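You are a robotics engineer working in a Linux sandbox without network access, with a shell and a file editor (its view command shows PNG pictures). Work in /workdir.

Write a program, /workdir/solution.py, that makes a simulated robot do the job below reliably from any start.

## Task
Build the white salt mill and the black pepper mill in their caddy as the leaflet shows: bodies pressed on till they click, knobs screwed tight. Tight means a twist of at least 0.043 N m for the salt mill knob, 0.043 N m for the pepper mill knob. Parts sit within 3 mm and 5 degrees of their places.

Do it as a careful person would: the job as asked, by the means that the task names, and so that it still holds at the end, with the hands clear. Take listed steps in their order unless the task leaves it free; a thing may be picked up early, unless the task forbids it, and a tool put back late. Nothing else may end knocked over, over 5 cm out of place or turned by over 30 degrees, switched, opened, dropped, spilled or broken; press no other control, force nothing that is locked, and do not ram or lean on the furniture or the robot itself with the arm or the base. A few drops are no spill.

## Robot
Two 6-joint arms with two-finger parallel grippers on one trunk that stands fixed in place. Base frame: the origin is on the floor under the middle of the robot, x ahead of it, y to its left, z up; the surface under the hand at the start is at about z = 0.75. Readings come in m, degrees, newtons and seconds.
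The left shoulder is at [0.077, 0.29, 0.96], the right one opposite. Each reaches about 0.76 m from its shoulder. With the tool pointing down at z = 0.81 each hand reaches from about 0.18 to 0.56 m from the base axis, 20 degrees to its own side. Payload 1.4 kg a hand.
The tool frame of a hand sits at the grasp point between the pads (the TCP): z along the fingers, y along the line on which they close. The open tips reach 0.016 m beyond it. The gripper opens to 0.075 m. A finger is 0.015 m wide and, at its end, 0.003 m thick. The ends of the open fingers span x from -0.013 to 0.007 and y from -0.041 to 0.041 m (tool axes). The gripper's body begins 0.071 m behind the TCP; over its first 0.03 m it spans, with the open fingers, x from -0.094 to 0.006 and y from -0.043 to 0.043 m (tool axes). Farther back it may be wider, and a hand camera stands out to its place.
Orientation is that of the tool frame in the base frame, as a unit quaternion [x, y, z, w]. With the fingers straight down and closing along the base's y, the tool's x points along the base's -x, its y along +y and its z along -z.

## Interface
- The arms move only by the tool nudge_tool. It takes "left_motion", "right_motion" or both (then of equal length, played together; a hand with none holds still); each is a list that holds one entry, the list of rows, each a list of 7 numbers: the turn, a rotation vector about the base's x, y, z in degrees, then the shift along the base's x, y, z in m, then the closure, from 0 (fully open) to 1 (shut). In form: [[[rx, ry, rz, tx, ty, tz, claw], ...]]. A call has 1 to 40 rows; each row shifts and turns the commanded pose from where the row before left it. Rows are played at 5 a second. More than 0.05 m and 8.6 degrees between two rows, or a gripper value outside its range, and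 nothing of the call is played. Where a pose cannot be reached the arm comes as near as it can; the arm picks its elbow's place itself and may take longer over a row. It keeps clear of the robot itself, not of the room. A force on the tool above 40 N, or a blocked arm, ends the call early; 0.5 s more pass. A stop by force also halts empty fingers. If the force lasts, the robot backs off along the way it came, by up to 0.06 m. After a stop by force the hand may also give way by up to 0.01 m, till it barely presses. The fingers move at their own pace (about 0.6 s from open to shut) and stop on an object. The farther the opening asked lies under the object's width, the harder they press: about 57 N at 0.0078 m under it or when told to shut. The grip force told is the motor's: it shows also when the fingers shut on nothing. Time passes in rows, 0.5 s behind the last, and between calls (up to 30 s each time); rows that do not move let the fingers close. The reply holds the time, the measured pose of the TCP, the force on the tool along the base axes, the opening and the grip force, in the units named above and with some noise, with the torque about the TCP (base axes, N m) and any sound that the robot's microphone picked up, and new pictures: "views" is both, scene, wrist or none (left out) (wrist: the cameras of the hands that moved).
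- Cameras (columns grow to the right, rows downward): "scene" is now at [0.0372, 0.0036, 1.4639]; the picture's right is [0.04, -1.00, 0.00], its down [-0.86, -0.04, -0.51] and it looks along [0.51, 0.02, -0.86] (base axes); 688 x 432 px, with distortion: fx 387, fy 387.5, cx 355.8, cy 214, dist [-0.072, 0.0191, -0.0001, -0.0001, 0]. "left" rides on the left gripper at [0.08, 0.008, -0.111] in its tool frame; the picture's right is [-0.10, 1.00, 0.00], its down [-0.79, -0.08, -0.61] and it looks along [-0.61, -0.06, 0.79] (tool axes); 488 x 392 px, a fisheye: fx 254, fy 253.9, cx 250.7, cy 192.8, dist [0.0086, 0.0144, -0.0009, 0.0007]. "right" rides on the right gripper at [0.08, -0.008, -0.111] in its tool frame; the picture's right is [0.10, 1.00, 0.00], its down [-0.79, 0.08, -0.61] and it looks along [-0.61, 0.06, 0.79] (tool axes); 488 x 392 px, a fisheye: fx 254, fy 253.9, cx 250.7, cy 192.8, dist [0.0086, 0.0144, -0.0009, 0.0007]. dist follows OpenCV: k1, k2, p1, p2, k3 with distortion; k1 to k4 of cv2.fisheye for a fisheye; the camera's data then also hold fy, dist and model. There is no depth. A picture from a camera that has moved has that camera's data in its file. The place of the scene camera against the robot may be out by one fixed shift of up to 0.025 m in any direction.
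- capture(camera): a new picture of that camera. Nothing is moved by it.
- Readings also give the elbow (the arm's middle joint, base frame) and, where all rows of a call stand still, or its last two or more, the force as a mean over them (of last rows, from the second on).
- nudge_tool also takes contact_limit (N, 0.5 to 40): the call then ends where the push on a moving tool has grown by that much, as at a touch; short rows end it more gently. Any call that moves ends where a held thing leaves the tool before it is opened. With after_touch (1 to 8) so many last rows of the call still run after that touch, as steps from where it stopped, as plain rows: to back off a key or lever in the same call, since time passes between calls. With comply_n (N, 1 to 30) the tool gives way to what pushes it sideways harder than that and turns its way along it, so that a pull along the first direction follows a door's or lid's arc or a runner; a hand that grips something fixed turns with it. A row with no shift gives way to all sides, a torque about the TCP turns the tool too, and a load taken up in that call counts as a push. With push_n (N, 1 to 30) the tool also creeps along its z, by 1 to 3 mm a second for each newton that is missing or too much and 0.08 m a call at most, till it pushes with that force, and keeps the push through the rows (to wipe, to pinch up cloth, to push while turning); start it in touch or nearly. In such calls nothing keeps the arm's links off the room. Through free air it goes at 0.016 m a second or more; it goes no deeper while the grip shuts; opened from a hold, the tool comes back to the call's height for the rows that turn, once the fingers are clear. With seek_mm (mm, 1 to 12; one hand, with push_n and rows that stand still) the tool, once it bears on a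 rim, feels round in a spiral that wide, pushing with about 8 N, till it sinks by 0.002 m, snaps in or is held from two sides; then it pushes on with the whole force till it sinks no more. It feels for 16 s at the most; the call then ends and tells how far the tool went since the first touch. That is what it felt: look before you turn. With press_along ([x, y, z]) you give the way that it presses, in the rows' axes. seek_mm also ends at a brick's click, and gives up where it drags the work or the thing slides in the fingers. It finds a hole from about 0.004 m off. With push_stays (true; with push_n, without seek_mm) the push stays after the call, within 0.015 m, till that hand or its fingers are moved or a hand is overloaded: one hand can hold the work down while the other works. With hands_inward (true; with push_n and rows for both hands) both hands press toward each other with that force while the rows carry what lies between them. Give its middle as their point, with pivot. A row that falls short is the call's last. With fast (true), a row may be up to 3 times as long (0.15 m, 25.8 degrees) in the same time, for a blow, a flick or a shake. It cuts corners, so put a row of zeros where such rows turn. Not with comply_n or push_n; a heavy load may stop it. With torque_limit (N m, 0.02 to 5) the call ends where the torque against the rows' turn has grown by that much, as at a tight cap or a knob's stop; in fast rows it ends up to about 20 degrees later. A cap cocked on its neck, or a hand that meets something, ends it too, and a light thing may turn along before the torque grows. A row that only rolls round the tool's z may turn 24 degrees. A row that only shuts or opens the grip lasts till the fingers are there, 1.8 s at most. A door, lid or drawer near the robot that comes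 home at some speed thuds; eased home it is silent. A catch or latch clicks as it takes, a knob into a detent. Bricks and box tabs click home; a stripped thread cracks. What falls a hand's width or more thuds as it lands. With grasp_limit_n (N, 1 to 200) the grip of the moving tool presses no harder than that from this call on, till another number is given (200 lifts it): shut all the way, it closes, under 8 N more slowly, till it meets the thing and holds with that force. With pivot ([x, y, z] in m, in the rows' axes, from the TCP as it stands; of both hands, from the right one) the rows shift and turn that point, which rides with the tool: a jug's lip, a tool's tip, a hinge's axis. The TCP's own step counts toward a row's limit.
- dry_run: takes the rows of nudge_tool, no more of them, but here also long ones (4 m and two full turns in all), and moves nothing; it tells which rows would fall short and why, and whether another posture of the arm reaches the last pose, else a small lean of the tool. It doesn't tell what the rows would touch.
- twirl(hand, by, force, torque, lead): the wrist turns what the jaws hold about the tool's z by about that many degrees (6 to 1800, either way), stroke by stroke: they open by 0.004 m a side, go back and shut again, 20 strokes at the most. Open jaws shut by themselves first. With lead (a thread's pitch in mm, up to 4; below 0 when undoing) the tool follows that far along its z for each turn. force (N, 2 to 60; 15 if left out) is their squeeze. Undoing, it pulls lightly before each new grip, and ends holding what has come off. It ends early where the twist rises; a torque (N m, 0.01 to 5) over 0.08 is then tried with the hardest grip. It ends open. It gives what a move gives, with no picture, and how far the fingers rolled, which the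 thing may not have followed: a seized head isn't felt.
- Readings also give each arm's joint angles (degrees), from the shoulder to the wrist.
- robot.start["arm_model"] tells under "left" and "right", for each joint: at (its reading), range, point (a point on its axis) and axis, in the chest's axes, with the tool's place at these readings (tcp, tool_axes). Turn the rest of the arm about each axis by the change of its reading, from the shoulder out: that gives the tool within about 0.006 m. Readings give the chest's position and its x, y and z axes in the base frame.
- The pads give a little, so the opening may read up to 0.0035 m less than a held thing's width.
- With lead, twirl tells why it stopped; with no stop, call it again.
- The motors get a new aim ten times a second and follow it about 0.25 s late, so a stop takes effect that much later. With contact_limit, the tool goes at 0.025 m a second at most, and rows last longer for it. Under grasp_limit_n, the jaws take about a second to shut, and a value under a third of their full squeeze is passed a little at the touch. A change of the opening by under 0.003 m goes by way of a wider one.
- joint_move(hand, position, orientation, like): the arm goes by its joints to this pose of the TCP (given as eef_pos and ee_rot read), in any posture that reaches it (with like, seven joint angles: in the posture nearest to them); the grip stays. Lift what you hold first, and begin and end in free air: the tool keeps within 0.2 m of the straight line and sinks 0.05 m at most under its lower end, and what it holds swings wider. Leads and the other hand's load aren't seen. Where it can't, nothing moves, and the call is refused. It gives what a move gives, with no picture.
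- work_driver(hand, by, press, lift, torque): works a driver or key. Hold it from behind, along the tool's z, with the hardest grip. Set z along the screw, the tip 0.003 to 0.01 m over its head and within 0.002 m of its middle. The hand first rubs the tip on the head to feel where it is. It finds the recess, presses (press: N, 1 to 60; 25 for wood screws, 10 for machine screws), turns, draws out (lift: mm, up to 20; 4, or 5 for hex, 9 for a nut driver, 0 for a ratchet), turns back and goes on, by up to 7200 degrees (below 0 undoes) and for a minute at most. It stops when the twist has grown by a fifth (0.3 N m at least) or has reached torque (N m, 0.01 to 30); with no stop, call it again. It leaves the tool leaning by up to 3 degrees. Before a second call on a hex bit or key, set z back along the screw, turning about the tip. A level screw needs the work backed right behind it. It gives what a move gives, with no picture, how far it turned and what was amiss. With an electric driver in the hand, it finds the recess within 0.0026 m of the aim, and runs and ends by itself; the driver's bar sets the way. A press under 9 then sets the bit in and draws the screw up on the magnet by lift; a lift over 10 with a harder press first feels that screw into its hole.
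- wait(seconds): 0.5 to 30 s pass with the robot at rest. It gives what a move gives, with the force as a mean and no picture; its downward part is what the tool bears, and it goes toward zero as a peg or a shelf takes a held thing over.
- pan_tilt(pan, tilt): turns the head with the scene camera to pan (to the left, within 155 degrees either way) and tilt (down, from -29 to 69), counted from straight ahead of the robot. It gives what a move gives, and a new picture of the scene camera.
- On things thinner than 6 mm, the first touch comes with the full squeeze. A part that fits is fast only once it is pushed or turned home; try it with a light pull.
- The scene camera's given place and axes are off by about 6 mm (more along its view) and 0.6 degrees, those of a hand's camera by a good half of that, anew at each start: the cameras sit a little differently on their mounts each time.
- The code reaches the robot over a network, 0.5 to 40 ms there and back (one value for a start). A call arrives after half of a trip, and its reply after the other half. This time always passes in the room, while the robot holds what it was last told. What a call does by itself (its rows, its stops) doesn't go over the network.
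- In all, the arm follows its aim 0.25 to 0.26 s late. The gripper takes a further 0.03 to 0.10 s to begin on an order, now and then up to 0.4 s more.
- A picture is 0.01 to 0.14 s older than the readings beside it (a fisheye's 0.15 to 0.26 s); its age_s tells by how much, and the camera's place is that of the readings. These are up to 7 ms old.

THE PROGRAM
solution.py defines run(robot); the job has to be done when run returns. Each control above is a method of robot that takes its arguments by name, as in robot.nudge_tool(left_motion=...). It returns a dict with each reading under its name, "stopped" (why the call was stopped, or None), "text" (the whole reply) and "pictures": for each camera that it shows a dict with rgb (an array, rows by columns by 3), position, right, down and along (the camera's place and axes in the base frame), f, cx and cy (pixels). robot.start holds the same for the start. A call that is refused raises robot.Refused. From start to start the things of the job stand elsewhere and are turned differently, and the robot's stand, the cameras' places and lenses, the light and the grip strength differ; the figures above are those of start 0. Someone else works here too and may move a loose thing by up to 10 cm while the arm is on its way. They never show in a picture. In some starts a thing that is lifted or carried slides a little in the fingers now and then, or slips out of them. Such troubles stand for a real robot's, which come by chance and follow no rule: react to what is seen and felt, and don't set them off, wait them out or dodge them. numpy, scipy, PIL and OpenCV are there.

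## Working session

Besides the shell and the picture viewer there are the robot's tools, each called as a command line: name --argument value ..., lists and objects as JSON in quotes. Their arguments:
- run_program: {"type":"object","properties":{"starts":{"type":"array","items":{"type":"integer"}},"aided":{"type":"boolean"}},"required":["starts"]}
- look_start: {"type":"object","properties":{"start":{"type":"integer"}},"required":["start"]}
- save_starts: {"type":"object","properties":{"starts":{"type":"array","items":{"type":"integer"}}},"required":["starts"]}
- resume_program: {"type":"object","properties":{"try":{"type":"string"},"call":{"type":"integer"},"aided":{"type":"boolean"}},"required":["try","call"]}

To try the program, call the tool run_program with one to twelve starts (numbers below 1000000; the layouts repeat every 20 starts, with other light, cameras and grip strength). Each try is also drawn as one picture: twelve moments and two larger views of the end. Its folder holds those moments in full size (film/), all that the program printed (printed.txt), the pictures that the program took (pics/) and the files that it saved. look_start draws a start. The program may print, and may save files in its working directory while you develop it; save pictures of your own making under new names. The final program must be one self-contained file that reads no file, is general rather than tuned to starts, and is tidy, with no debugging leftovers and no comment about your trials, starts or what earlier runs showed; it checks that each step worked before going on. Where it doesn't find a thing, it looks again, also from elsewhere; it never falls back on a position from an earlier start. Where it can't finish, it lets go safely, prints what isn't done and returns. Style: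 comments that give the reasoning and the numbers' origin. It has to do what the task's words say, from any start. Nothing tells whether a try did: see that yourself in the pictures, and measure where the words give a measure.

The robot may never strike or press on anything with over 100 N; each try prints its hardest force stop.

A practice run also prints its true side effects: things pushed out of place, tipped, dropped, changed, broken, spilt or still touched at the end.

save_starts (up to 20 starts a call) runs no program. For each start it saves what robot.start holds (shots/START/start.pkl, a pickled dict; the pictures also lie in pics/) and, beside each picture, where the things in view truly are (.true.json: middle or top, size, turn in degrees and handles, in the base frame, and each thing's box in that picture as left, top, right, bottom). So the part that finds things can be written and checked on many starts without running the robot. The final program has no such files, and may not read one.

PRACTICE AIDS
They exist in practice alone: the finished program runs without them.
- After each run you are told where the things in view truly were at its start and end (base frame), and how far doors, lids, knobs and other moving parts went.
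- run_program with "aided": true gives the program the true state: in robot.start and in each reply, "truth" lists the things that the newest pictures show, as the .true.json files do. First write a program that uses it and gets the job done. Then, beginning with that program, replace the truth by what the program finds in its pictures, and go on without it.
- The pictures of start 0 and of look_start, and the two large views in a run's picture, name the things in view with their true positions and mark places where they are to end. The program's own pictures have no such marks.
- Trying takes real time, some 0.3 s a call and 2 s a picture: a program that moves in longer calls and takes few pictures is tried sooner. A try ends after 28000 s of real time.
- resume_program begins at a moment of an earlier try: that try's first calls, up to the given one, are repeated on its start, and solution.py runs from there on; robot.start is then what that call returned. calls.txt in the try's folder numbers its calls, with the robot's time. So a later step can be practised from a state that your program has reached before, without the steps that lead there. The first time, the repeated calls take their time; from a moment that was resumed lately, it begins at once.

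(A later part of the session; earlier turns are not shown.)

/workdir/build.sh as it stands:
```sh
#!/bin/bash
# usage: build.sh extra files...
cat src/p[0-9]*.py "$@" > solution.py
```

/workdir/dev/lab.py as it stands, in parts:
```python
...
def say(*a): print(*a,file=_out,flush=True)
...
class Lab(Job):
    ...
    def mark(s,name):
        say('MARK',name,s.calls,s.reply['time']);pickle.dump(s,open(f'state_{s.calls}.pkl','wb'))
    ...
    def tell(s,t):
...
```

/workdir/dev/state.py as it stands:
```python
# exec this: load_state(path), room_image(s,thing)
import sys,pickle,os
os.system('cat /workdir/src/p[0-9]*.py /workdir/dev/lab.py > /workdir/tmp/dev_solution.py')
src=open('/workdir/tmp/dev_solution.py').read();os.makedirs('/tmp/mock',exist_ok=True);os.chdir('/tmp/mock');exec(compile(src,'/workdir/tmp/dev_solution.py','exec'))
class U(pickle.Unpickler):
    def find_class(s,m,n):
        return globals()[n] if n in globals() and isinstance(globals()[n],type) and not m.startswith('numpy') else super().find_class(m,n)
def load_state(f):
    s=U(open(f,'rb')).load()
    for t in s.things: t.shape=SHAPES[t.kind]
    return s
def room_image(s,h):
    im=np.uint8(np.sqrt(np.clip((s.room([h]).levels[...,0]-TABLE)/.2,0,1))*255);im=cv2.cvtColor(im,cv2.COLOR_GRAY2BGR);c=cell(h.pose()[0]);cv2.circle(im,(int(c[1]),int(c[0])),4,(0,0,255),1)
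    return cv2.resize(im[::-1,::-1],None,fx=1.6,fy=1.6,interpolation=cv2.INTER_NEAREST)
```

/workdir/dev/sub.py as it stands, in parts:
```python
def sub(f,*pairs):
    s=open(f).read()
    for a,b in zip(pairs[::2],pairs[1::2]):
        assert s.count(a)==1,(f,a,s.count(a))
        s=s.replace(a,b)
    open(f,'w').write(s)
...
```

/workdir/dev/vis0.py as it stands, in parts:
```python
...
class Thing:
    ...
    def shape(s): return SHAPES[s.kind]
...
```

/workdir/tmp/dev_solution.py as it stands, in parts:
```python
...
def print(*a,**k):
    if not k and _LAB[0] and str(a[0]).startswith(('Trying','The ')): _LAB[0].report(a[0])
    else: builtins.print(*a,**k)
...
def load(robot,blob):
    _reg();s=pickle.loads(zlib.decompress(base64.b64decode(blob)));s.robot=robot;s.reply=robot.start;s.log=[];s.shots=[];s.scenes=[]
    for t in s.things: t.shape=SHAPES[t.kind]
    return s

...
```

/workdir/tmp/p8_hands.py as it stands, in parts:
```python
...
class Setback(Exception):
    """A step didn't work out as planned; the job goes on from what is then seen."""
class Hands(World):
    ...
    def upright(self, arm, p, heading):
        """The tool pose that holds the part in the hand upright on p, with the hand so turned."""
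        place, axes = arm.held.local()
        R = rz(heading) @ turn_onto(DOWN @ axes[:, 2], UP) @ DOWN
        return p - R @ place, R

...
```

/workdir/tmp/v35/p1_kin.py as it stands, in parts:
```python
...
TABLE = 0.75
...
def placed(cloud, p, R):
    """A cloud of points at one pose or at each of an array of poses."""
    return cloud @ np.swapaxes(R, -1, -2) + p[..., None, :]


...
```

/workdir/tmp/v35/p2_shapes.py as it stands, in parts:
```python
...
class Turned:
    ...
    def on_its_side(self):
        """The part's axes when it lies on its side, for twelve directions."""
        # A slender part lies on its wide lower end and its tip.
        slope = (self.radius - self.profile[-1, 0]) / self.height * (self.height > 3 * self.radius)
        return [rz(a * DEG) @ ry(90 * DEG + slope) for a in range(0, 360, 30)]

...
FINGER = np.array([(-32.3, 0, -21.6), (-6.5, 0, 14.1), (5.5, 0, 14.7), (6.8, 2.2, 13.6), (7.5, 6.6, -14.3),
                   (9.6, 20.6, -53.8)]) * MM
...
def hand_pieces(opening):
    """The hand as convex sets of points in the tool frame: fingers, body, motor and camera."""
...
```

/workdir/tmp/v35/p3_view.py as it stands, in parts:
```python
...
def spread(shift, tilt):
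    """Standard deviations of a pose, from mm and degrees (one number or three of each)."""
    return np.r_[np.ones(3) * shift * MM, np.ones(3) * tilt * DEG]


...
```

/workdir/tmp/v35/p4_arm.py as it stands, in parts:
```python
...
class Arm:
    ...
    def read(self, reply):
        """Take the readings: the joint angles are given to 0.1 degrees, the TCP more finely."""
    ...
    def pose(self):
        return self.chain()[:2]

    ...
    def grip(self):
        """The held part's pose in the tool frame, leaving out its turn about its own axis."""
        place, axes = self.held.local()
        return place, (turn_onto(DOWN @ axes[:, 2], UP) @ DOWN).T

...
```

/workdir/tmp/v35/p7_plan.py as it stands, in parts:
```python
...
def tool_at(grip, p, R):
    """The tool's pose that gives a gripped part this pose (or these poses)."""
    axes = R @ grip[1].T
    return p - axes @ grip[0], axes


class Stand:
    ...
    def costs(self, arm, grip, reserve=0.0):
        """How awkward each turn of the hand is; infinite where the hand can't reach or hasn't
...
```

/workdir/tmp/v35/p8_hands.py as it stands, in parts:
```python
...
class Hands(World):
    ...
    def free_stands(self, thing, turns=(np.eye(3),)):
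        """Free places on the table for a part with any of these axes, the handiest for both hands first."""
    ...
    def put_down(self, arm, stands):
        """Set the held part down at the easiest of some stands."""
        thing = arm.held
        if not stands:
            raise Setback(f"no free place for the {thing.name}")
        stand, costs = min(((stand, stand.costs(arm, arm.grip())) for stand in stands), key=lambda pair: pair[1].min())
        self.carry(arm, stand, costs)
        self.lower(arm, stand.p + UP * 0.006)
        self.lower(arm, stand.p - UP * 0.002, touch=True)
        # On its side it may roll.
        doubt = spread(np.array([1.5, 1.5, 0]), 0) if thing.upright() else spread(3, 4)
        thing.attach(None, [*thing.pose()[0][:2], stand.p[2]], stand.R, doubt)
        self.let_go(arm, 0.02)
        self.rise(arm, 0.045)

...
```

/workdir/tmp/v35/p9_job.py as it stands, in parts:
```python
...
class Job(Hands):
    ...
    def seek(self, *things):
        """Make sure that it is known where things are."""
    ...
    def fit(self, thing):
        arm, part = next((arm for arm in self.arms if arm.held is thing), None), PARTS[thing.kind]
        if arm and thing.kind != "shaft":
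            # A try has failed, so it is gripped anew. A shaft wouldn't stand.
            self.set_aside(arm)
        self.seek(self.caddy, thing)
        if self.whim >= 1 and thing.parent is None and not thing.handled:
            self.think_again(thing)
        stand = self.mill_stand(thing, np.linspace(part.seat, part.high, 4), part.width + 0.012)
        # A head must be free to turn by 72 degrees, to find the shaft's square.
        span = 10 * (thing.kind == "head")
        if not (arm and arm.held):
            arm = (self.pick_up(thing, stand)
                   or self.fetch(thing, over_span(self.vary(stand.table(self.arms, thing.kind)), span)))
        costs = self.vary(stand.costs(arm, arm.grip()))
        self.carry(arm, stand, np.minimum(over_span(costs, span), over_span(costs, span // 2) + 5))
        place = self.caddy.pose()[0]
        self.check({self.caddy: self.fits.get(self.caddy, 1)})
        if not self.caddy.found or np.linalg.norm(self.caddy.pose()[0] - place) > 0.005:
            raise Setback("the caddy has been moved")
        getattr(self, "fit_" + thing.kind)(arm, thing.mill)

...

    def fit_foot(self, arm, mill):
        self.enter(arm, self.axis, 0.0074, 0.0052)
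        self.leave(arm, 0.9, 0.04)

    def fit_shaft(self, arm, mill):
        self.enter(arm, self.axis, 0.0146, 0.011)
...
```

View /workdir/tmp/b.png

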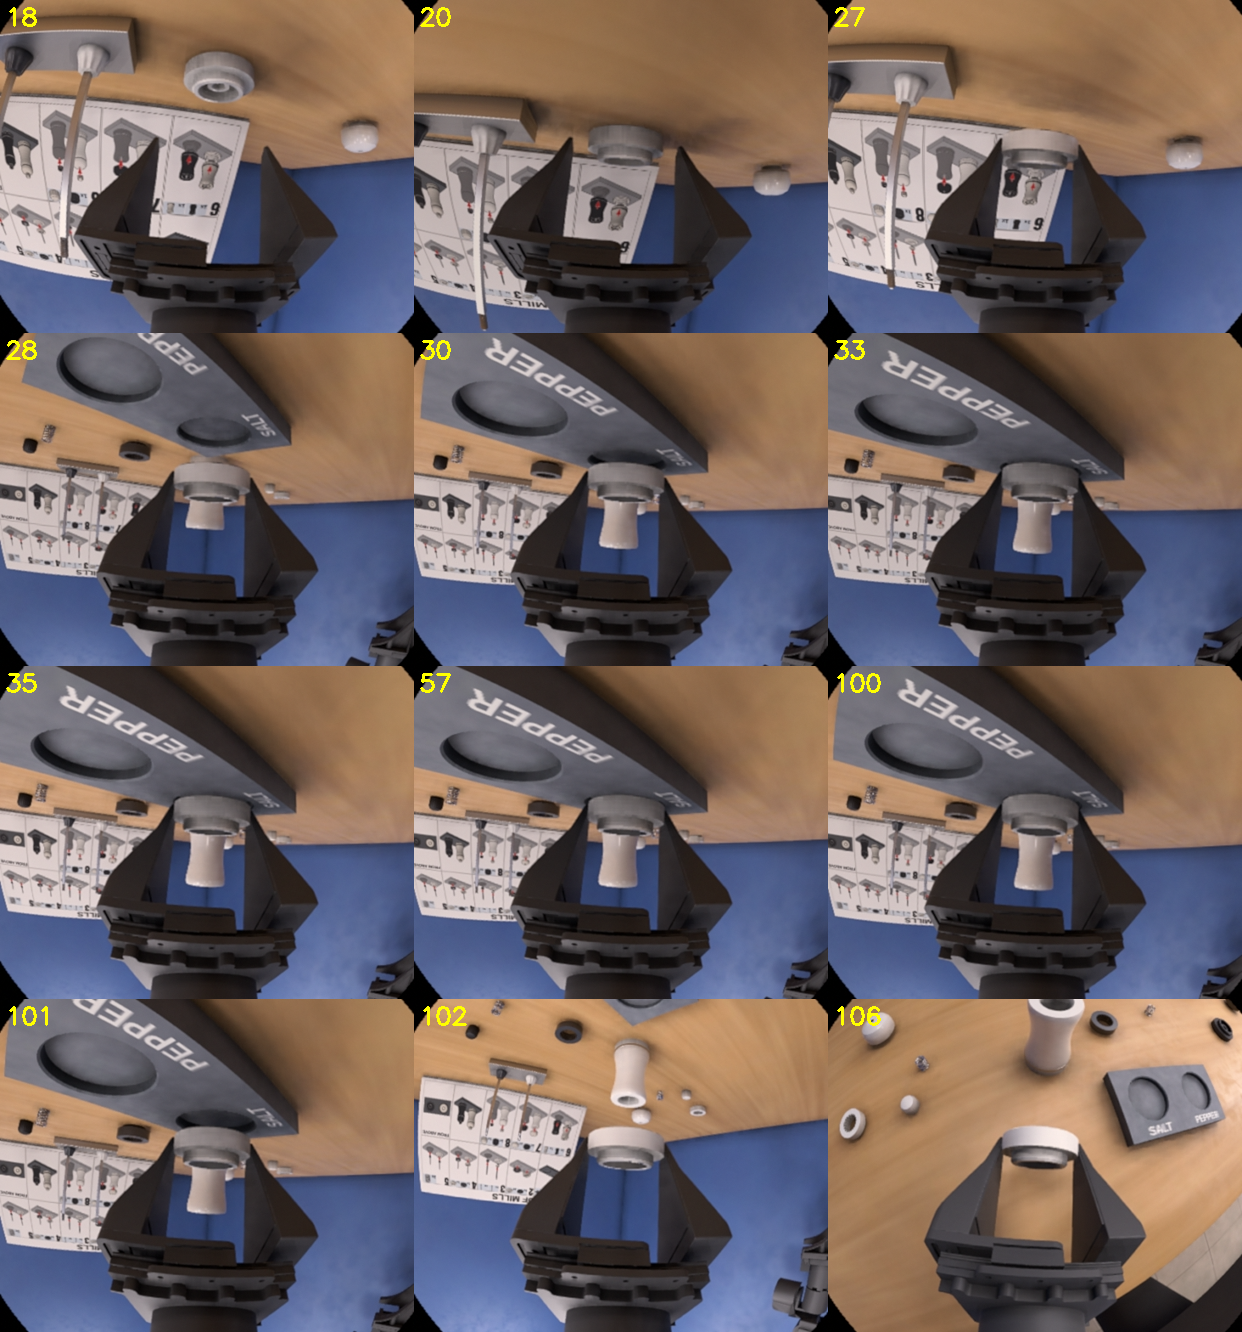

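View /workdir/tmp/a.png

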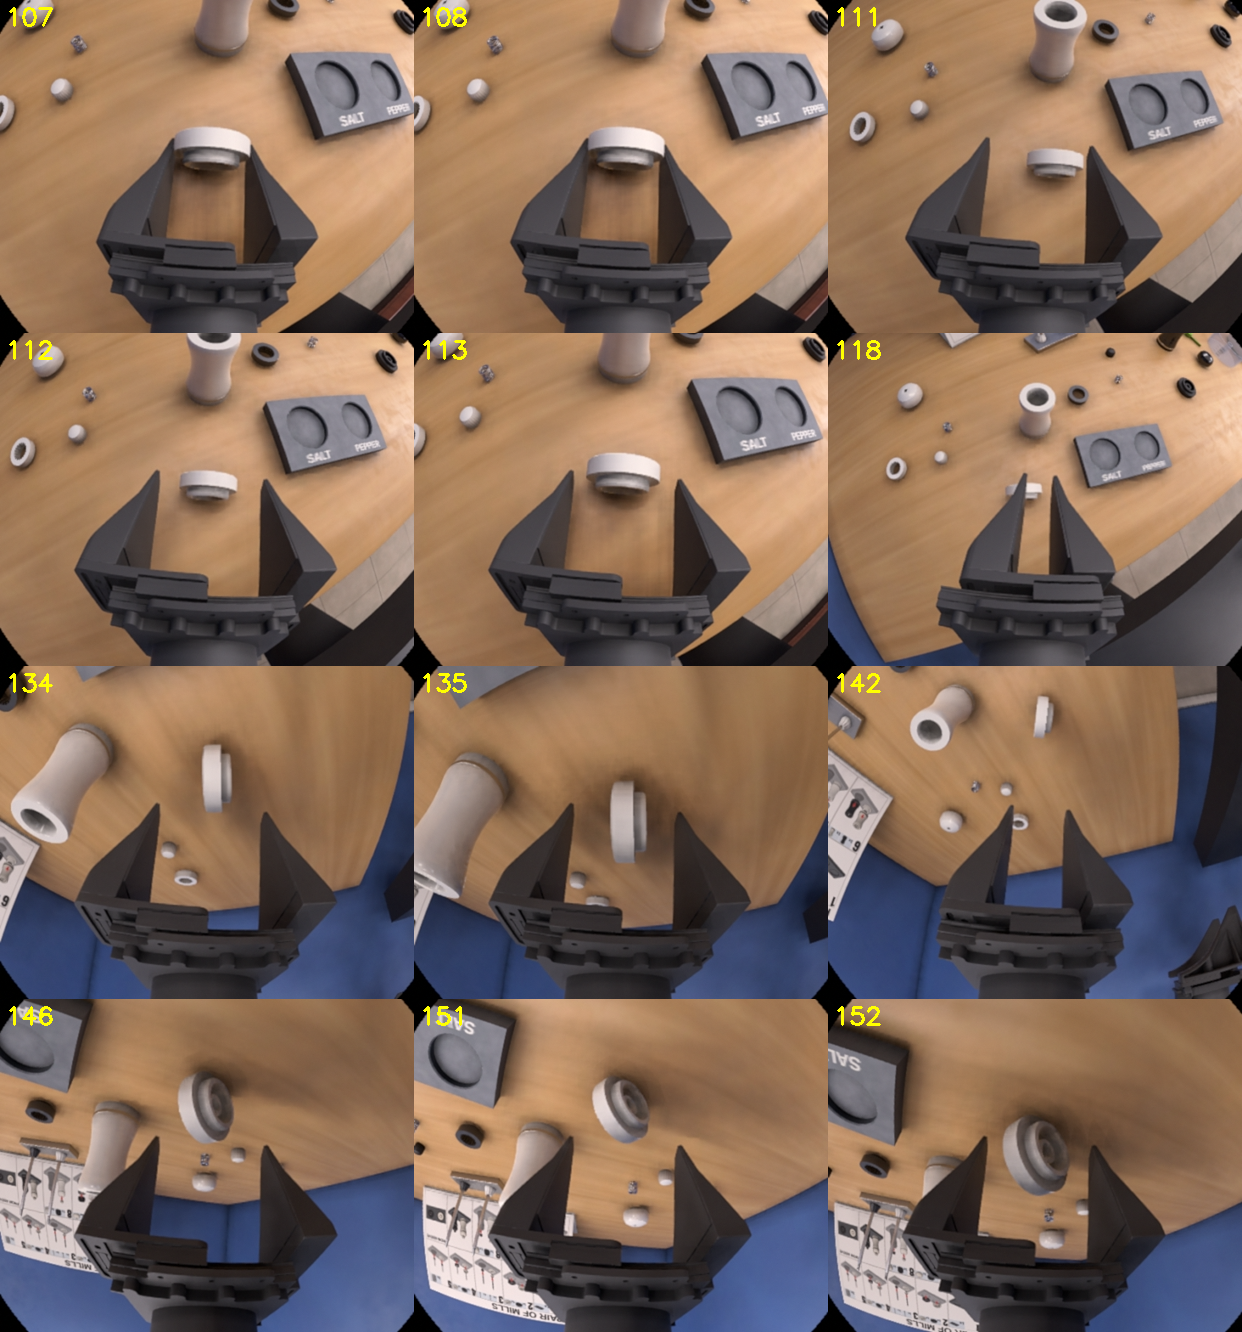

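```bash
cd /workdir && cat > dev/exp25.py <<'E'

class Exp(Lab):
  """only the salt foot"""
  def left_to_do(s): return [x for x in super().left_to_do() if 'look' in x[0] or 'salt foot' in x[0]]
  def set_aside(s,arm):
    s.mark('aside');return super().set_aside(arm)
  def enter(s,*a,**k):
    s.mark('enter');return super().enter(*a,**k)
E
./build.sh dev/lab.py dev/exp25.py; sed -n 120,190p src/p7_plan.py; sed -n 170,182p src/p2_shapes.py
```

```text
    axes = R @ grip[1].T
    return p - axes @ grip[0], axes


class Stand:
    """A place where the hand takes or leaves a part: its lower end is at p, its axes are R, and
    it goes straight through the given heights over p. The whole hand must keep off the room; what
    the part sits on or slides over (own) only concerns the hand's body."""

    def __init__(self, p, rises, opening, room, own=None, R=np.eye(3), level=True):
        self.p, self.R, self.rises, self.room, self.own, self.level = p, R, np.array(rises), room, own, level
        self.cloud = hand_cloud(min(opening, 0.075))

    def costs(self, arm, grip, reserve=0.0):
        """How awkward each turn of the hand is; infinite where the hand can't reach or hasn't
        room. A plan keeps a reserve, as the grip never comes out quite as planned."""
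        places, axes = tool_at(grip, self.p, self.R @ SPINS)
        places = places + UP * self.rises[:, None, None]
        postures = arm.posture_for(places, np.broadcast_to(axes, (*places.shape, 3)))
        barred = [np.abs(postures - q).max(axis=-1) - 8 * DEG for q in arm.barred]
        spare = np.min([arm.leeway(postures), *barred], axis=(0, 1))
        # Fingers that come down round a part must close on a level line.
        level = np.abs(axes[:, 2, 1]) * self.level < 0.2 - 0.07 * reserve
        costs, k = np.full(len(axes), np.inf), np.nonzero((spare > 1.5 * DEG * reserve) & level)[0]
        if len(k):
            X = placed(self.cloud, places[:, k], axes[k])
            body = X[0][:, self.cloud[:, 2] < -0.06]
            # The robot may refuse a hand's body nearer than 0.19 m to its chest, and does at 0.16.
            chest = np.hypot(body[..., 0], np.maximum(np.abs(body[..., 1]) - 0.1, 0)).min(axis=-1) - 0.16
            gap = np.min([*self.room.clearance(X), robot_gap(arm, body), 0.6 * chest,
                          body[..., 2].min(axis=-1) - TABLE - 0.004], axis=0)
            if self.own:
                gap = np.minimum(gap, 2 * self.own.clearance(body))
            cost = (2 * np.maximum(1 - spare[k] / (12 * DEG), 0) ** 2 + 3 * np.maximum(1 - gap / 0.022, 0) ** 2
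                    + 0.12 * postures[0, k, 5] ** 2)
            costs[k] = np.where((gap > 0.0015 + 0.002 * reserve) & (X[0, ..., 2].min(axis=-1) > TABLE), cost, np.inf)
        return costs

    def table(self, arms, kind, leans=LEANS):
        """The costs for each arm, lean and turn."""
        return np.array([[self.costs(arm, grip_on(kind, lean), 1.0) for lean in leans] for arm in arms])

    def full_table(self, arms, kind, deeper=0.0, reserve=1.0):
        """The same for all grips on a fallen part."""
        grips = [grip_on_fallen(kind, lean, deeper) for lean in ANY_LEAN]
        return np.array([[self.costs(arm, grip, reserve) for grip in grips] for arm in arms])


def best_grip(pick, put, leans=LEANS):
    """From two tables: the least cost of one grip for both places, and its arm, lean and
    turn at the first place, as indices. A steep hand is stiffer and sees the fit from above."""
    costs = pick.min(axis=2) + put.min(axis=2) + 0.3 * (leans / (40 * DEG)) ** 2
    k = np.unravel_index(costs.argmin(), costs.shape)
    return costs[k], *k, pick[k].argmin()


def over_span(table, count):
    """The cost of turning from each turn through the next count steps clockwise."""
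    return np.max([np.roll(table, k, axis=-1) for k in range(count + 1)], axis=0)


def widest_stroke(table):
    """The lean, first turn and number of steps of the widest easy stroke in one arm's table."""
    for count in range(24, 1, -1):
        costs = over_span(table, count) + 0.3 * (LEANS[:, None] / (40 * DEG)) ** 2
        lean, first = np.unravel_index(costs.argmin(), costs.shape)
        if costs[lean, first] < 1.2 + 6 / count:
            return lean, first, count
    return 0, 0, 0

def hand_pieces(opening):
    """The hand as convex sets of points in the tool frame: fingers, body, motor and camera."""
    slices = [box(np.interp(-z, (-15, 74), (-7, -70)), 8, 0, np.interp(-z, (-15, 14, 54, 74), (3, 7, 21, 23)), z, z, 11)
              for z in (15, 9, 2, -6, -14, -24, -34, -44, -54, -64, -74)]
    fingers = [finger_points(np.vstack(pair), opening, side) for pair in zip(slices, slices[1:]) for side in (-1, 1)]
    return fingers + [box(-94, 8, -43, 43, -101, -71, 13), box(-74, -14, -30, 30, -205, -110, 22),
                      box(66, 96, -22, 22, -135, -102, 16), box(10, 66, -8, 8, -150, -120, 20)]


@lru_cache(64)
def hand_cloud(opening):
    return np.unique(np.vstack(hand_pieces(opening)), axis=0)
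```

run_program --starts '[190]' --aided true

```text
start 190: the program ran to its end; ended at 292 s after 112 calls; force stops 0; side effects: none; picture: runs/039_start190/film.png
truly, at the start (base frame, m): mill caddy middle [0.371, -0.117, 0.759], turned -101.0 degrees; salt mill foot middle [0.656, 0.0, 0.759], turned 146.0 degrees; salt grinder shaft middle [0.655, -0.09, 0.819], turned -77.0 degrees; salt grinder ring middle [0.515, 0.252, 0.757], turned -31.0 degrees; mill spring middle [0.539, 0.139, 0.758], turned 174.0 degrees; salt mill head middle [0.64, 0.187, 0.767], turned 74.0 degrees; pepper mill foot middle [0.45, -0.366, 0.759], turned 105.0 degrees; pepper grinder shaft middle [0.668, -0.149, 0.819], turned -77.0 degrees; pepper grinder ring middle [0.501, -0.091, 0.757], turned 174.0 degrees; mill spring middle [0.51, -0.191, 0.758], turned -66.0 degrees; pepper mill head middle [0.514, -0.517, 0.767], turned 34.0 degrees; salt mill body middle [0.48, 0.004, 0.794], turned 74.0 degrees; salt mill knob middle [0.493, 0.168, 0.758], turned -154.0 degrees; pepper mill body middle [0.586, -0.413, 0.794], turned 82.0 degrees; pepper mill knob middle [0.579, -0.218, 0.758], turned 93.0 degrees; shaft holder middle [0.662, -0.119, 0.756], turned -77.0 degrees
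truly, at the end (base frame, m): mill caddy middle [0.371, -0.117, 0.759], turned -101.0 degrees; salt mill foot middle [0.382, -0.075, 0.77], turned -39.0 degrees; salt grinder shaft middle [0.655, -0.09, 0.819], turned -77.0 degrees; salt grinder ring middle [0.515, 0.252, 0.757], turned -31.0 degrees; mill spring middle [0.539, 0.139, 0.758], turned 174.0 degrees; salt mill head middle [0.64, 0.187, 0.767], turned 74.0 degrees; pepper mill foot middle [0.45, -0.366, 0.759], turned 105.0 degrees; pepper grinder shaft middle [0.668, -0.149, 0.819], turned -77.0 degrees; pepper grinder ring middle [0.501, -0.091, 0.757], turned 174.0 degrees; mill spring middle [0.51, -0.191, 0.758], turned -66.0 degrees; pepper mill head middle [0.514, -0.517, 0.767], turned 34.0 degrees; salt mill body middle [0.551, 0.0, 0.794], turned 73.0 degrees; salt mill knob middle [0.493, 0.168, 0.758], turned -154.0 degrees; pepper mill body middle [0.586, -0.413, 0.794], turned 82.0 degrees; pepper mill knob middle [0.579, -0.218, 0.758], turned 93.0 degrees
SETBACK 76 Trying to fit the salt foot: the salt foot doesn't go in.
Both mills are built, and their knobs are tight.
```

```bash
cd /workdir && export OMP_NUM_THREADS=1 && sed -n '/fit(salt foot)/,$p' runs/039_start190/log.txt | cut -c1-200 | awk 'NR<32 || NR>88' ; ls runs/039_start190/*.pkl; python3 - <<'E'
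exec(open('/workdir/dev/state.py').read())
S=pickle.load(open('/workdir/runs/039_start190/shots.pkl','rb'))
for sh in S:
    if sh['held']:
        p,R=sh['things'][sh['held']];o,A=sh['tool']
        X=placed(FINGER,o,A)
        H=[placed(Y,o,A)[:,2].min()*1000 for Y in hand_pieces(.051)[-4:]]
        builtins.print(sh['call'],((X-p)@R[:,2])[1:4]*1000, 'z %.1f'%(X[:,2].min()*1000),'lean %.1f'%np.degrees(np.arctan2((A.T@R[:,2])[0],-(A.T@R[:,2])[2])),np.array(H),'true',np.array(sh['truth']['salt foot']['centre'])*1000,'bel z %.1f'%(p[2]*1000+9.5))
E
```

```text
fit(salt foot) [12 t39]
seek(caddy salt foot) [12 t39]
fetch(salt foot) [12 t39]
take(right salt foot) [12 t39]
surround right salt foot lean 45 yaw 23 [12]
rest(left) [12 t39]
rest(left) [12 t39]
 look 13 r [ 1.6 -1.7  2.8] [ 0.1 -0.3 -0.1] lag0.4 w74.8 cpu0.2 sfo:76 | salt foot err [-1.4 -3.5  0.5] tilt 0/0.0
 look 14 r [ 1.3  0.4 -0.1] [-0.1 -0.   0. ] lag0.1 w74.8 cpu0.1 sfo:65 | salt foot err [-1.2 -3.4  0.5] tilt 0/0.0
  steer 4 [-1.8 -1.4 -2. ] [-0.4  0.5 -0.2]
 look 20 r [-1.1  0.8 -1.2] [-0.   0.2  0.1] lag0.3 w50.6 cpu0.1 sfo:80 | salt foot err [-1.2 -3.7 -0.5] tilt 0/1.3 inhand [-4.6  3.  13.5]
carry(right) [20 t54]
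rest(left) [20 t54]
 look 21 r [-1.5 -0.5 -2.2] [0.  0.2 0.1] lag0.3 w50.6 cpu0.2 sfo:77 | salt foot err [-3.3 -1.1 -0.2] tilt 1/0.1 inhand [-5.  -1.  14.4]
MARK enter 21 59.0
enter(right) [21 t59]
 look 22 r [-0.7  0.7 -1.2] [-0.1  0.1  0.2] lag0.1 w50.6 cpu0.2 sfo:72 | salt foot err [-3.5 -0.1  0. ] tilt 1/0.0 inhand [-4.3 -1.9 14. ]
  steer 1 [-0.6 -0.3 -0.7] [-0.5 -0.8  1.1]
nod(right) [23 t62]
 look 24 r [ 0.7 -0.4  0.4] [-0.  -0.1 -0.1] lag0.7 w50.6 cpu0.2 sfo:75 | salt foot err [-3.  -0.9  0.3] tilt 1/0.8 inhand [-4.1 -1.  14.2]
feel(right) [24 t64]
 look 25 r [-0.4 -0.8 -0.8] [ 0.   0.2 -0.3] lag0.5 w50.6 cpu0.2 sfo:76 | salt foot err [-4.  -0.1 -0. ] tilt 1/0.4 inhand [-4.6 -2.2 14.2]
feel(right) [25 t68]
 look 26 r [0.2 0.  0.1] [ 0. -0. -0.] lag0.5 w50.6 cpu0.2 sfo:74 | salt foot err [-3.6 -0.6 -0.2] tilt 1/0.1 inhand [-4.8 -1.5 14.1]
feel(right) [26 t72]
 look 27 r [ 0.1 -0.1 -0. ] [ 0. -0. -0.] lag0.7 w50.6 cpu0.2 sfo:75 | salt foot err [-3.9  0.3 -0.3] tilt 1/0.1 inhand [-4.6 -2.4 13.8]
nod(right) [27 t76]
 look 28 r [-0.  -0.2 -0.1] [ 0.  0. -0.] lag0.0 w50.6 cpu0.2 sfo:68 | salt foot err [-3.9 -0.5 -0.4] tilt 2/1.4 inhand [-5.  -1.8 14.1]
  steer 2 [-0.4 -0.5 -0.7] [ 0.8 -0.5  0.3]
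nod(right) [30 t80]
 look 31 r [0.2 0.5 0.4] [ 0.  -0.1  0. ] lag0.8 w50.6 cpu0.2 sfo:74 | salt foot err [-3.2  0.1 -0.1] tilt 2/1.1 inhand [-4.2 -2.  13.6]
  SLIDE salt foot [ 0.5  0.  -0.3] [-0.  3. -0.]
 look 73 r [ 0.2 -0.3 -0.1] [ 0.1  0.1 -0.2] lag0.5 w50.7 cpu0.3 sfo:72 | salt foot err [-4.5 -0.1  0.2] tilt 0/1.5 inhand [-4.1 -2.5 13.8]
feel(right) [73 t182]
 look 74 r [-0.4 -0.2 -0.7] [-0.1  0.1  0. ] lag0.6 w50.6 cpu0.2 sfo:67 | salt foot err [-4.9 -0.3  0.2] tilt 0/0.3 inhand [-4.4 -2.7 14.2]
feel(right) [74 t187]
 look 75 r [ 0.1 -0.1  0. ] [-0. -0. -0.] lag0.8 w50.6 cpu0.2 sfo:67 | salt foot err [-4.6 -0.3  0. ] tilt 0/0.1 inhand [-4.4 -2.4 14.1]
nod(right) [75 t191]
 look 76 r [ 0.2 -0.2  0.2] [ 0.  -0.  -0.1] lag0.6 w50.6 cpu0.3 sfo:61 sri:35 | salt foot err [-4.5 -0.6  0.1] tilt 1/1.2 inhand [-4.3 -2.2 14.1]
SETBACK 76 Trying to fit the salt foot: the salt foot doesn't go in.
withdraw() [76 t193]
 look 77 r [-1.  -0.8 -1.7] [-0.2  0.3 -0. ] lag0.6 w50.6 cpu0.3 sfo:66 | salt foot err [-5.6 -1.2  1.2] tilt 1/0.7 inhand [-4.2 -2.3 15.5]
rest(right) [77 t197]
overview() [78 t201]
  audit ['caddy', 'holder', 'pepper foot', 'salt ring', 'pepper ring', 'salt spring', 'pepper spring', 'salt body', 'pepper body', 'salt head', 'pepper head', 'salt knob', 'pepper knob'] missing []
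fit(salt foot) [79 t202]
MARK aside 79 201.7
put_down(right) [79 t202]
carry(right) [79 t202]
rest(left) [79 t202]
 look 80 r [1.4 1.4 1.6] [ 0.3 -0.1 -0. ] lag0.3 w50.6 cpu0.2 sfo:74 | salt foot err [-2.7  0.3  2.5] tilt 89/89.7 inhand [-1.6 -1.  14.3]
 look 81 r [0.2 0.1 0.1] [ 0.1  0.1 -0. ] lag0.3 w50.6 cpu0.1 sfo:69 | salt foot err [-3.2  0.8  2.6] tilt 89/89.8 inhand [-1.2 -0.9 14.8]
 look 82 r [ 0.2 -0.1  0.4] [-0.1  0.   0. ] lag0.6 w50.6 cpu0.2 sfo:62 | salt foot err [-3.   0.3  2.6] tilt 90/90.5 inhand [-1.5 -1.2 14.5]
let_go(right) [82 t214]
   MOVED salt foot 82 83 [375.  69. 776.] [372.  63. 776.] tilt 90 90
 look 84 r [1.2 6.3 0.3] [ 0.3 -0.1  0.2] lag0.1 w70.5 cpu0.2 sfo:65 | salt foot err [-0.5  5.   2.4] tilt 90/92.4
seek(caddy salt foot) [84 t218]
take(left salt foot) [84 t218]
surround left salt foot lean -40 yaw 152 [84]
rest(right) [84 t218]
   MOVED salt body 84 85 [480.   4. 794.] [551.   0. 794.] tilt 0 0
rest(right) [85 t228]
 look 86 l [-2.1  0.6 -2.2] [-0.2  0.2 -0.1] lag-0.0 w74.9 cpu0.3 sfo:73 sbo:25 | salt foot err [-0.6  5.   0.1] tilt 90/92.1
  audit ['salt body'] missing []
 look 87 l [ 0.3 -1.6  1. ] [-0.2 -0.2 -0.1] lag0.5 w74.9 cpu0.2 sfo:61 sbo:35 | salt foot err [-0.6  5.   0. ] tilt 90/92.1
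  steer 1 [-0.3 -0.2  0.4] [ 0.6 -0.1 -0.3]
 look 90 l [-2.1  2.2 -2.8] [0.4 0.4 0.1] lag0.2 w50.6 cpu0.2 sfo:68 sbo:22 | salt foot err [-0.7  5.5 -0.4] tilt 89/91.0 inhand [-7.9 -4.5 16.8]
put_down(left) [90 t241]
carry(left) [90 t241]
rest(right) [90 t241]
 look 91 l [ 1.6 -0.6 -0.1] [-0.1 -0.6 -0.1] lag0.1 w50.6 cpu0.1 ho:25 sfo:77 sbo:15 | salt foot err [-1.2  6.3 -0.1] tilt 2/0.6 inhand [-3.6 -6.1 15.5]
 look 92 l [ 1.   0.  -0.9] [-0.  -0.2  0.2] lag0.3 w50.6 cpu0.1 sfo:79 pri:30 sbo:13 | salt foot err [-1.   5.7  0.4] tilt 1/0.4 inhand [-3.9 -5.5 15.5]
 look 93 l [ 0.3  0.1 -0.3] [-0.1 -0.1  0.1] lag1.2 w50.6 cpu0.1 sfo:81 sbo:10 | salt foot err [-1.3  5.5 -0.8] tilt 1/0.7 inhand [-3.3 -5.5 14.3]
let_go(left) [93 t250]
 look 95 l [ 0.2  0.1 -0.6] [-0.1 -0.2 -0. ] lag0.3 w70.5 cpu0.1 ho:16 sfo:85 sbo:14 | salt foot err [-1.4  5.5 -1.5] tilt 0/0.0
fetch(salt foot) [95 t254]
take(left salt foot) [95 t254]
surround left salt foot lean 20 yaw -45 [95]
rest(right) [95 t254]
rest(right) [95 t254]
 look 96 l [-0.9  0.8 -0.6] [0.1 0.1 0.1] lag0.2 w73.8 cpu0.2 ho:18 sfo:81 sbo:14 | salt foot err [-1.4  5.5 -1.5] tilt 0/0.0
  audit ['holder', 'salt body'] missing []
 look 97 l [ 0.1  0.2 -0.3] [ 0.1 -0.1 -0. ] lag0.5 w73.8 cpu0.1 sfo:81 sbo:9 | salt foot err [-1.4  5.4 -1.5] tilt 0/0.0
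  audit ['salt body'] missing []
  steer 2 [ 0.2 -0.1  0.8] [ 0.4  0.3 -0.2]
 look 101 l [-0.7  0.7 -0.3] [0.1 0.2 0.1] lag0.5 w50.6 cpu0.1 sfo:74 sbo:11 | salt foot err [-0.8  6.2 -0.4] tilt 0/0.3 inhand [-2.1 -3.9 16. ]
carry(left) [101 t268]
rest(right) [101 t268]
 look 102 l [ 0.5 -0.3 -0.7] [-0.   0.2  0.1] lag-0.0 w50.6 cpu0.2 sfo:71 sbo:11 | salt foot err [-1.8  4.1 -0.3] tilt 0/0.5 inhand [-1.2 -1.7 15.8]
MARK enter 102 271.7
enter(left) [102 t272]
 look 103 l [-0.4 -0.5 -0.1] [-0.  0. -0.] lag0.0 w50.6 cpu0.1 sfo:76 sbo:12 | salt foot err [-1.5  5.1 -0.5] tilt 0/0.0 inhand [-1.6 -2.6 15.6]
  steer 3 [ 0.5 -0.  -0.1] [-0.4 -0.2 -0.1]
nod(left) [106 t277]
 look 107 l [-0.1 -0.2  0.1] [ 0. -0. -0.] lag0.0 w50.6 cpu0.1 sfo:83 sbo:13 | salt foot err [-1.4  4.1 -0.5] tilt 0/0.3 inhand [-0.9 -1.9 15.3]
leave(left) [107 t278]
let_go(left) [107 t278]
   MOVED salt foot 107 108 [382. -74. 774.] [382. -75. 770.] tilt 0 0
 look 109 l [-0.3 -0.3 -0.7] [ 0.  0. -0.] lag0.4 w62.3 cpu0.2 sfo:87 sbo:11 | salt foot err [-1.3  5.2  0. ] tilt 0/0.0
 done fit cpu 9
MARK fit 109 281.9
withdraw() [109 t282]
let_go(left) [109 t282]
 look 111 l [-0.3 -1.1  0.5] [-0.2 -0.1 -0.1] lag0.5 w74.9 cpu0.2 sfo:88 sbo:17 | salt foot err [-1.2  5.2 -0.1] tilt 0/0.0
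rest(left) [111 t287]
rest(left) [112 t292]
rest(right) [112 t292]
END 112 291.8
runs/039_start190/log.pkl
runs/039_start190/scenes.pkl
runs/039_start190/shots.pkl
runs/039_start190/state_102.pkl
runs/039_start190/state_109.pkl
runs/039_start190/state_21.pkl
runs/039_start190/state_79.pkl
20 [11.1  2.2  2.1] z 784.2 lean -44.5 [844.9 888.4 807.3 841. ] true [654.   0. 792.] bel z 791.5
21 [11.   2.1  2. ] z 798.2 lean -44.6 [857.5 900.7 817.7 851.6] true [382. -75. 806.] bel z 805.8
22 [10.9  2.1  1.9] z 777.5 lean -44.6 [836.8 880.  797.1 831. ] true [383. -75. 785.] bel z 785.0
24 [10.9  2.1  1.9] z 769.7 lean -44.6 [828.3 871.7 788.7 822.8] true [384. -74. 777.] bel z 777.3
25 [10.9  2.1  1.9] z 769.4 lean -44.6 [828.8 872.1 789.4 823.3] true [384. -75. 777.] bel z 777.0
26 [10.9  2.1  1.9] z 769.2 lean -44.6 [828.7 871.9 789.2 823.1] true [384. -76. 777.] bel z 776.8
27 [10.9  2.1  1.9] z 769.1 lean -44.6 [828.5 871.8 789.  822.9] true [384. -77. 777.] bel z 776.7
28 [10.9  2.1  1.9] z 778.9 lean -44.6 [836.6 879.6 794.9 829. ] true [388. -74. 787.] bel z 786.6
31 [10.9  2.1  1.9] z 769.2 lean -44.6 [827.3 870.4 786.2 820.3] true [384. -74. 777.] bel z 776.9
32 [10.9  2.1  1.9] z 769.3 lean -44.6 [829.1 872.4 790.1 823.9] true [383. -76. 777.] bel z 776.8
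33 [10.9  2.1  1.9] z 769.2 lean -44.6 [828.9 872.3 789.8 823.7] true [384. -76. 777.] bel z 776.8
34 [10.9  2.1  1.9] z 769.2 lean -44.6 [828.8 872.1 789.4 823.3] true [384. -75. 777.] bel z 776.8
35 [10.9  2.1  1.9] z 778.4 lean -44.6 [836.5 879.5 795.  829.1] true [388. -73. 786.] bel z 786.1
40 [10.9  2.1  1.9] z 769.2 lean -44.6 [828.3 871.5 788.2 822.2] true [384. -73. 777.] bel z 776.8
41 [10.9  2.1  1.9] z 769.4 lean -44.6 [828.8 872.1 789.3 823.2] true [383. -74. 777.] bel z 776.9
42 [10.9  2.1  1.9] z 769.4 lean -44.5 [829.2 872.5 790.1 823.9] true [384. -74. 777.] bel z 776.9
43 [10.9  2.1  1.9] z 769.1 lean -44.5 [828.7 872.1 789.7 823.6] true [385. -75. 777.] bel z 776.7
44 [10.9  2.1  1.9] z 777.6 lean -44.5 [835.7 878.8 794.8 828.9] true [388. -73. 785.] bel z 785.2
48 [10.9  2.1  1.9] z 769.3 lean -44.5 [829.1 872.4 790.1 824. ] true [383. -74. 777.] bel z 776.8
49 [10.9  2.1  1.9] z 769.3 lean -44.5 [828.7 871.9 789.  822.9] true [382. -76. 777.] bel z 776.9
50 [10.9  2.1  1.9] z 769.3 lean -44.5 [828.8 872.  789.3 823.2] true [381. -75. 777.] bel z 776.9
51 [10.9  2.1  1.9] z 769.7 lean -44.5 [828.8 872.1 789.1 823.1] true [385. -78. 777.] bel z 777.3
52 [10.9  2.1  1.9] z 777.9 lean -44.5 [835.3 878.3 793.5 827.7] true [389. -75. 786.] bel z 785.6
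55 [10.9  2.1  1.9] z 769.4 lean -44.6 [827.3 870.4 786.3 820.5] true [385. -73. 777.] bel z 777.0
56 [10.9  2.1  1.9] z 769.2 lean -44.6 [828.7 872.  789.2 823.1] true [382. -75. 777.] bel z 776.8
57 [10.9  2.1  1.9] z 769.3 lean -44.6 [829.2 872.5 790.2 824. ] true [382. -76. 777.] bel z 776.9
58 [11.   1.9  1.7] z 769.3 lean -45.9 [829.1 872.4 789.9 823.8] true [383. -76. 777.] bel z 776.9
59 [10.9  1.9  1.7] z 777.8 lean -46.0 [836.  879.  794.8 828.8] true [386. -74. 786.] bel z 785.5
63 [10.9  1.8  1.7] z 769.4 lean -46.0 [827.1 870.  785.1 819.2] true [387. -71. 777.] bel z 777.2
64 [10.9  1.8  1.7] z 769.3 lean -46.0 [826.9 869.9 785.1 819.3] true [386. -72. 777.] bel z 777.2
65 [10.9  1.8  1.7] z 769.2 lean -45.9 [827.4 870.4 786.2 820.2] true [385. -73. 777.] bel z 777.0
66 [10.9  1.8  1.7] z 769.1 lean -45.9 [827.6 870.7 786.8 820.8] true [385. -75. 777.] bel z 776.9
67 [10.8  1.8  1.6] z 775.0 lean -45.8 [832.5 875.4 790.3 824.5] true [387. -73. 783.] bel z 782.9
72 [10.8  1.8  1.6] z 769.5 lean -45.8 [828.  871.3 788.1 822.2] true [382. -75. 777.] bel z 777.3
73 [11.   1.8  1.6] z 769.4 lean -47.2 [827.4 870.4 786.2 820.3] true [381. -77. 777.] bel z 777.2
74 [11.   1.7  1.5] z 769.2 lean -47.3 [825.8 868.5 782.5 816.8] true [383. -76. 777.] bel z 777.2
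75 [10.9  1.7  1.5] z 769.0 lean -47.4 [825.3 867.9 781.6 815.9] true [383. -77. 777.] bel z 777.0
76 [10.9  1.7  1.5] z 776.0 lean -47.4 [830.9 873.3 785.5 820. ] true [386. -75. 784.] bel z 784.1
77 [10.9  1.7  1.4] z 923.1 lean -47.4 [ 978.6 1021.   933.9  968.2] true [384. -76. 930.] bel z 931.2
80 [10.8  1.5  1.3] z 814.8 lean -47.4 [818.7 861.  949.4 925.1] true [375.  72. 818.] bel z 830.0
81 [10.8  1.5  1.3] z 776.9 lean -47.5 [780.8 823.2 911.5 887.2] true [375.  70. 780.] bel z 792.1
82 [10.7  1.5  1.3] z 772.9 lean -47.5 [775.5 817.6 907.2 882.2] true [375.  69. 776.] bel z 788.2
90 [ 9.1 16.3 18. ] z 797.7 lean 39.8 [849.2 890.9 800.4 835.2] true [369.  65. 807.] bel z 816.2
91 [ 8.7 15.9 17.6] z 801.2 lean 39.3 [811.5 854.5 936.8 915.5] true [340. 133. 802.] bel z 801.9
92 [ 8.5 15.6 17.3] z 762.4 lean 39.1 [772.9 815.8 898.2 876.7] true [338. 134. 763.] bel z 763.4
93 [ 8.4 15.5 17.2] z 758.1 lean 39.0 [767.3 810.2 893.5 871.8] true [336. 134. 760.] bel z 759.2
101 [13.3  8.7  9.3] z 790.8 lean -19.5 [870.9 914.9 871.2 898.1] true [334. 134. 792.] bel z 791.6
102 [13.2  8.6  9.2] z 802.9 lean -19.5 [883.  927.  883.5 910.3] true [382. -75. 804.] bel z 803.7
103 [13.1  8.5  9.1] z 783.5 lean -19.5 [863.2 907.3 863.  890.1] true [382. -75. 785.] bel z 784.5
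107 [13.1  8.5  9.1] z 772.5 lean -19.5 [852.3 896.5 852.8 879.8] true [382. -74. 774.] bel z 773.5
```

```bash
cd /workdir && export OMP_NUM_THREADS=1 && python3 - <<'E'
exec(open('dev/sub.py').read())
sub('src/p7_plan.py',
"""            costs[k] = np.where((gap > 0.0015 + 0.002 * reserve) & (X[0, ..., 2].min(axis=-1) > TABLE), cost, np.inf)
""","""            # The fingers are drawn a little large, and a part that is held too low may drop the last bit.
            aloft = X[0, ..., 2].min(axis=-1) > TABLE - 0.004 * (arm.held is not None)
            costs[k] = np.where((gap > 0.0015 + 0.002 * reserve) & aloft, cost, np.inf)
""")
sub('src/p8_hands.py',
"""        # On its side it may roll.
        doubt = spread(np.array([1.5, 1.5, 0]), 0) if thing.upright() else spread(3, 4)
""","""        # On its side it may roll, and counts as fallen.
        doubt = spread(np.array([1.5, 1.5, 0]), 0) if thing.upright() else spread(3, 4)
        thing.fallen |= not thing.upright()
""")
sub('src/p9_job.py',
"""            self.set_aside(arm)
        self.seek(self.caddy, thing)
""","""            self.set_aside(arm)
        # A part that has foiled three tries may have been knocked over in one of them.
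        thing.fallen |= self.whim > 1 and thing.parent is None
        self.seek(self.caddy, thing)
""",
"""    def fit_foot(self, arm, mill):
""","""    def fit_foot(self, arm, mill):
        # It must sink by 2.2 mm before the fingertips, 1.4 mm longer than they look, meet the caddy.
        if (placed(FINGER, *arm.pose()) - arm.held.pose()[0])[:, 2].min() < 0.004:
            raise Setback(f"the {mill} foot is gripped too low")
""")
E
cat > /tmp/h.py <<'E'
exec(open('/workdir/dev/state.py').read())
s=load_state('/workdir/runs/039_start190/state_79.pkl');arm=s.arms[1]
st=s.free_stands(arm.held)
builtins.print('new',[round(float(x.costs(arm,arm.grip()).min()),1) for x in st])
g=arm.grip();h=arm.held;arm.held=None
builtins.print('old',[round(float(x.costs(arm,g).min()),1) for x in st])
p,A=tool_at(g,st[0].p,np.eye(3));builtins.print((placed(st[0].cloud,p,A)[:,2].min()-TABLE)*1000)
E
python3 /tmp/h.py; cat src/p4_arm.py | sed -n 1,217p | grep -n "def ease" -A22
```

```text
new [1.2, 1.1, 1.1, 1.0, 1.0, 1.0, 1.0, 1.0, 1.0, 1.0, 1.1, 1.0, 1.4, 1.4, 1.1, 1.1]
old [inf, inf, inf, inf, inf, inf, inf, inf, inf, inf, inf, inf, inf, inf, inf, inf]
-1.3866716581093508
186:    def ease(self):
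187-        """Rows that take the strain off the joints, so that they neither creep nor spring."""
188-        return self.rows([self.posture()])
189-
190-    def still(self, count):
191-        return [[0.0] * 6 + [self.closure]] * count
192-
193-    def pieces(self, posture=None, opening=None):
194-        """The whole arm as convex sets of points in the room; its links are about 0.09 m thick."""
195-        p, R, points, _ = self.chain(posture)
196-        links = [np.linspace(a, b, 4, endpoint=False) for a, b in zip(points[1:4], points[2:5])]
197-        balls = np.vstack([*links, points[4]])[:, None] + 0.047 * BALL
198-        hand = [placed(X, p, R) for X in hand_pieces(opening or self.opening)]
199-        return hand + [np.vstack(pair) for pair in zip(balls, balls[1:])]
200-
201-    def berth(self, margin, posture=None):
202-        """The room that the other hand has to leave this one: the margin round all but the
203-        fingertips, as the shape of the gripper's body is only roughly given."""
204-        tcp = self.chain(posture)[0]
205-        return [(X[:, None] + BALL * margin * ramp(np.linalg.norm(X - tcp, axis=1).min(), 0.03, 0.07)).reshape(-1, 3)
206-                for X in self.pieces(posture, 0.05)]
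207-
208-    def mask(self, view):
```

```bash
cd /workdir && cat > dev/exp26.py <<'E'

class Exp(Lab):
  """feet only. caddy near: natural salt foot, pepper foot fails thrice; else: salt foot is laid on its side and then lost"""
  forced=0;laid=False;missed=False
  def near(s): return s.caddy.pose()[0][0]<.45
  def left_to_do(s): return [x for x in super().left_to_do() if 'look' in x[0] or 'salt foot' in x[0] or 'pepper foot' in x[0] and s.near()]
  def fetch(s,thing,put):
    if s.near() and thing.mill=='pepper' and s.forced<3: s.forced+=1;raise Setback('forced')
    return super().fetch(thing,put)
  def fit_foot(s,arm,mill):
    if not s.near() and not s.laid: raise Setback('forced')
    return super().fit_foot(arm,mill)
  def set_aside(s,arm):
    if not s.near() and not s.laid:
      s.laid=True;return s.put_down(arm,s.free_stands(arm.held,arm.held.shape.on_its_side()))
    return super().set_aside(arm)
  def hunt(s,t):
    say('hunt',t.name,s.calls);super().hunt(t);say(' hunted',t.found,t.pose()[0]*1000,t.pose()[1][:,2]*100,s.tell(t))
E
./build.sh dev/lab.py dev/exp26.py
```

```text
(no output)
```

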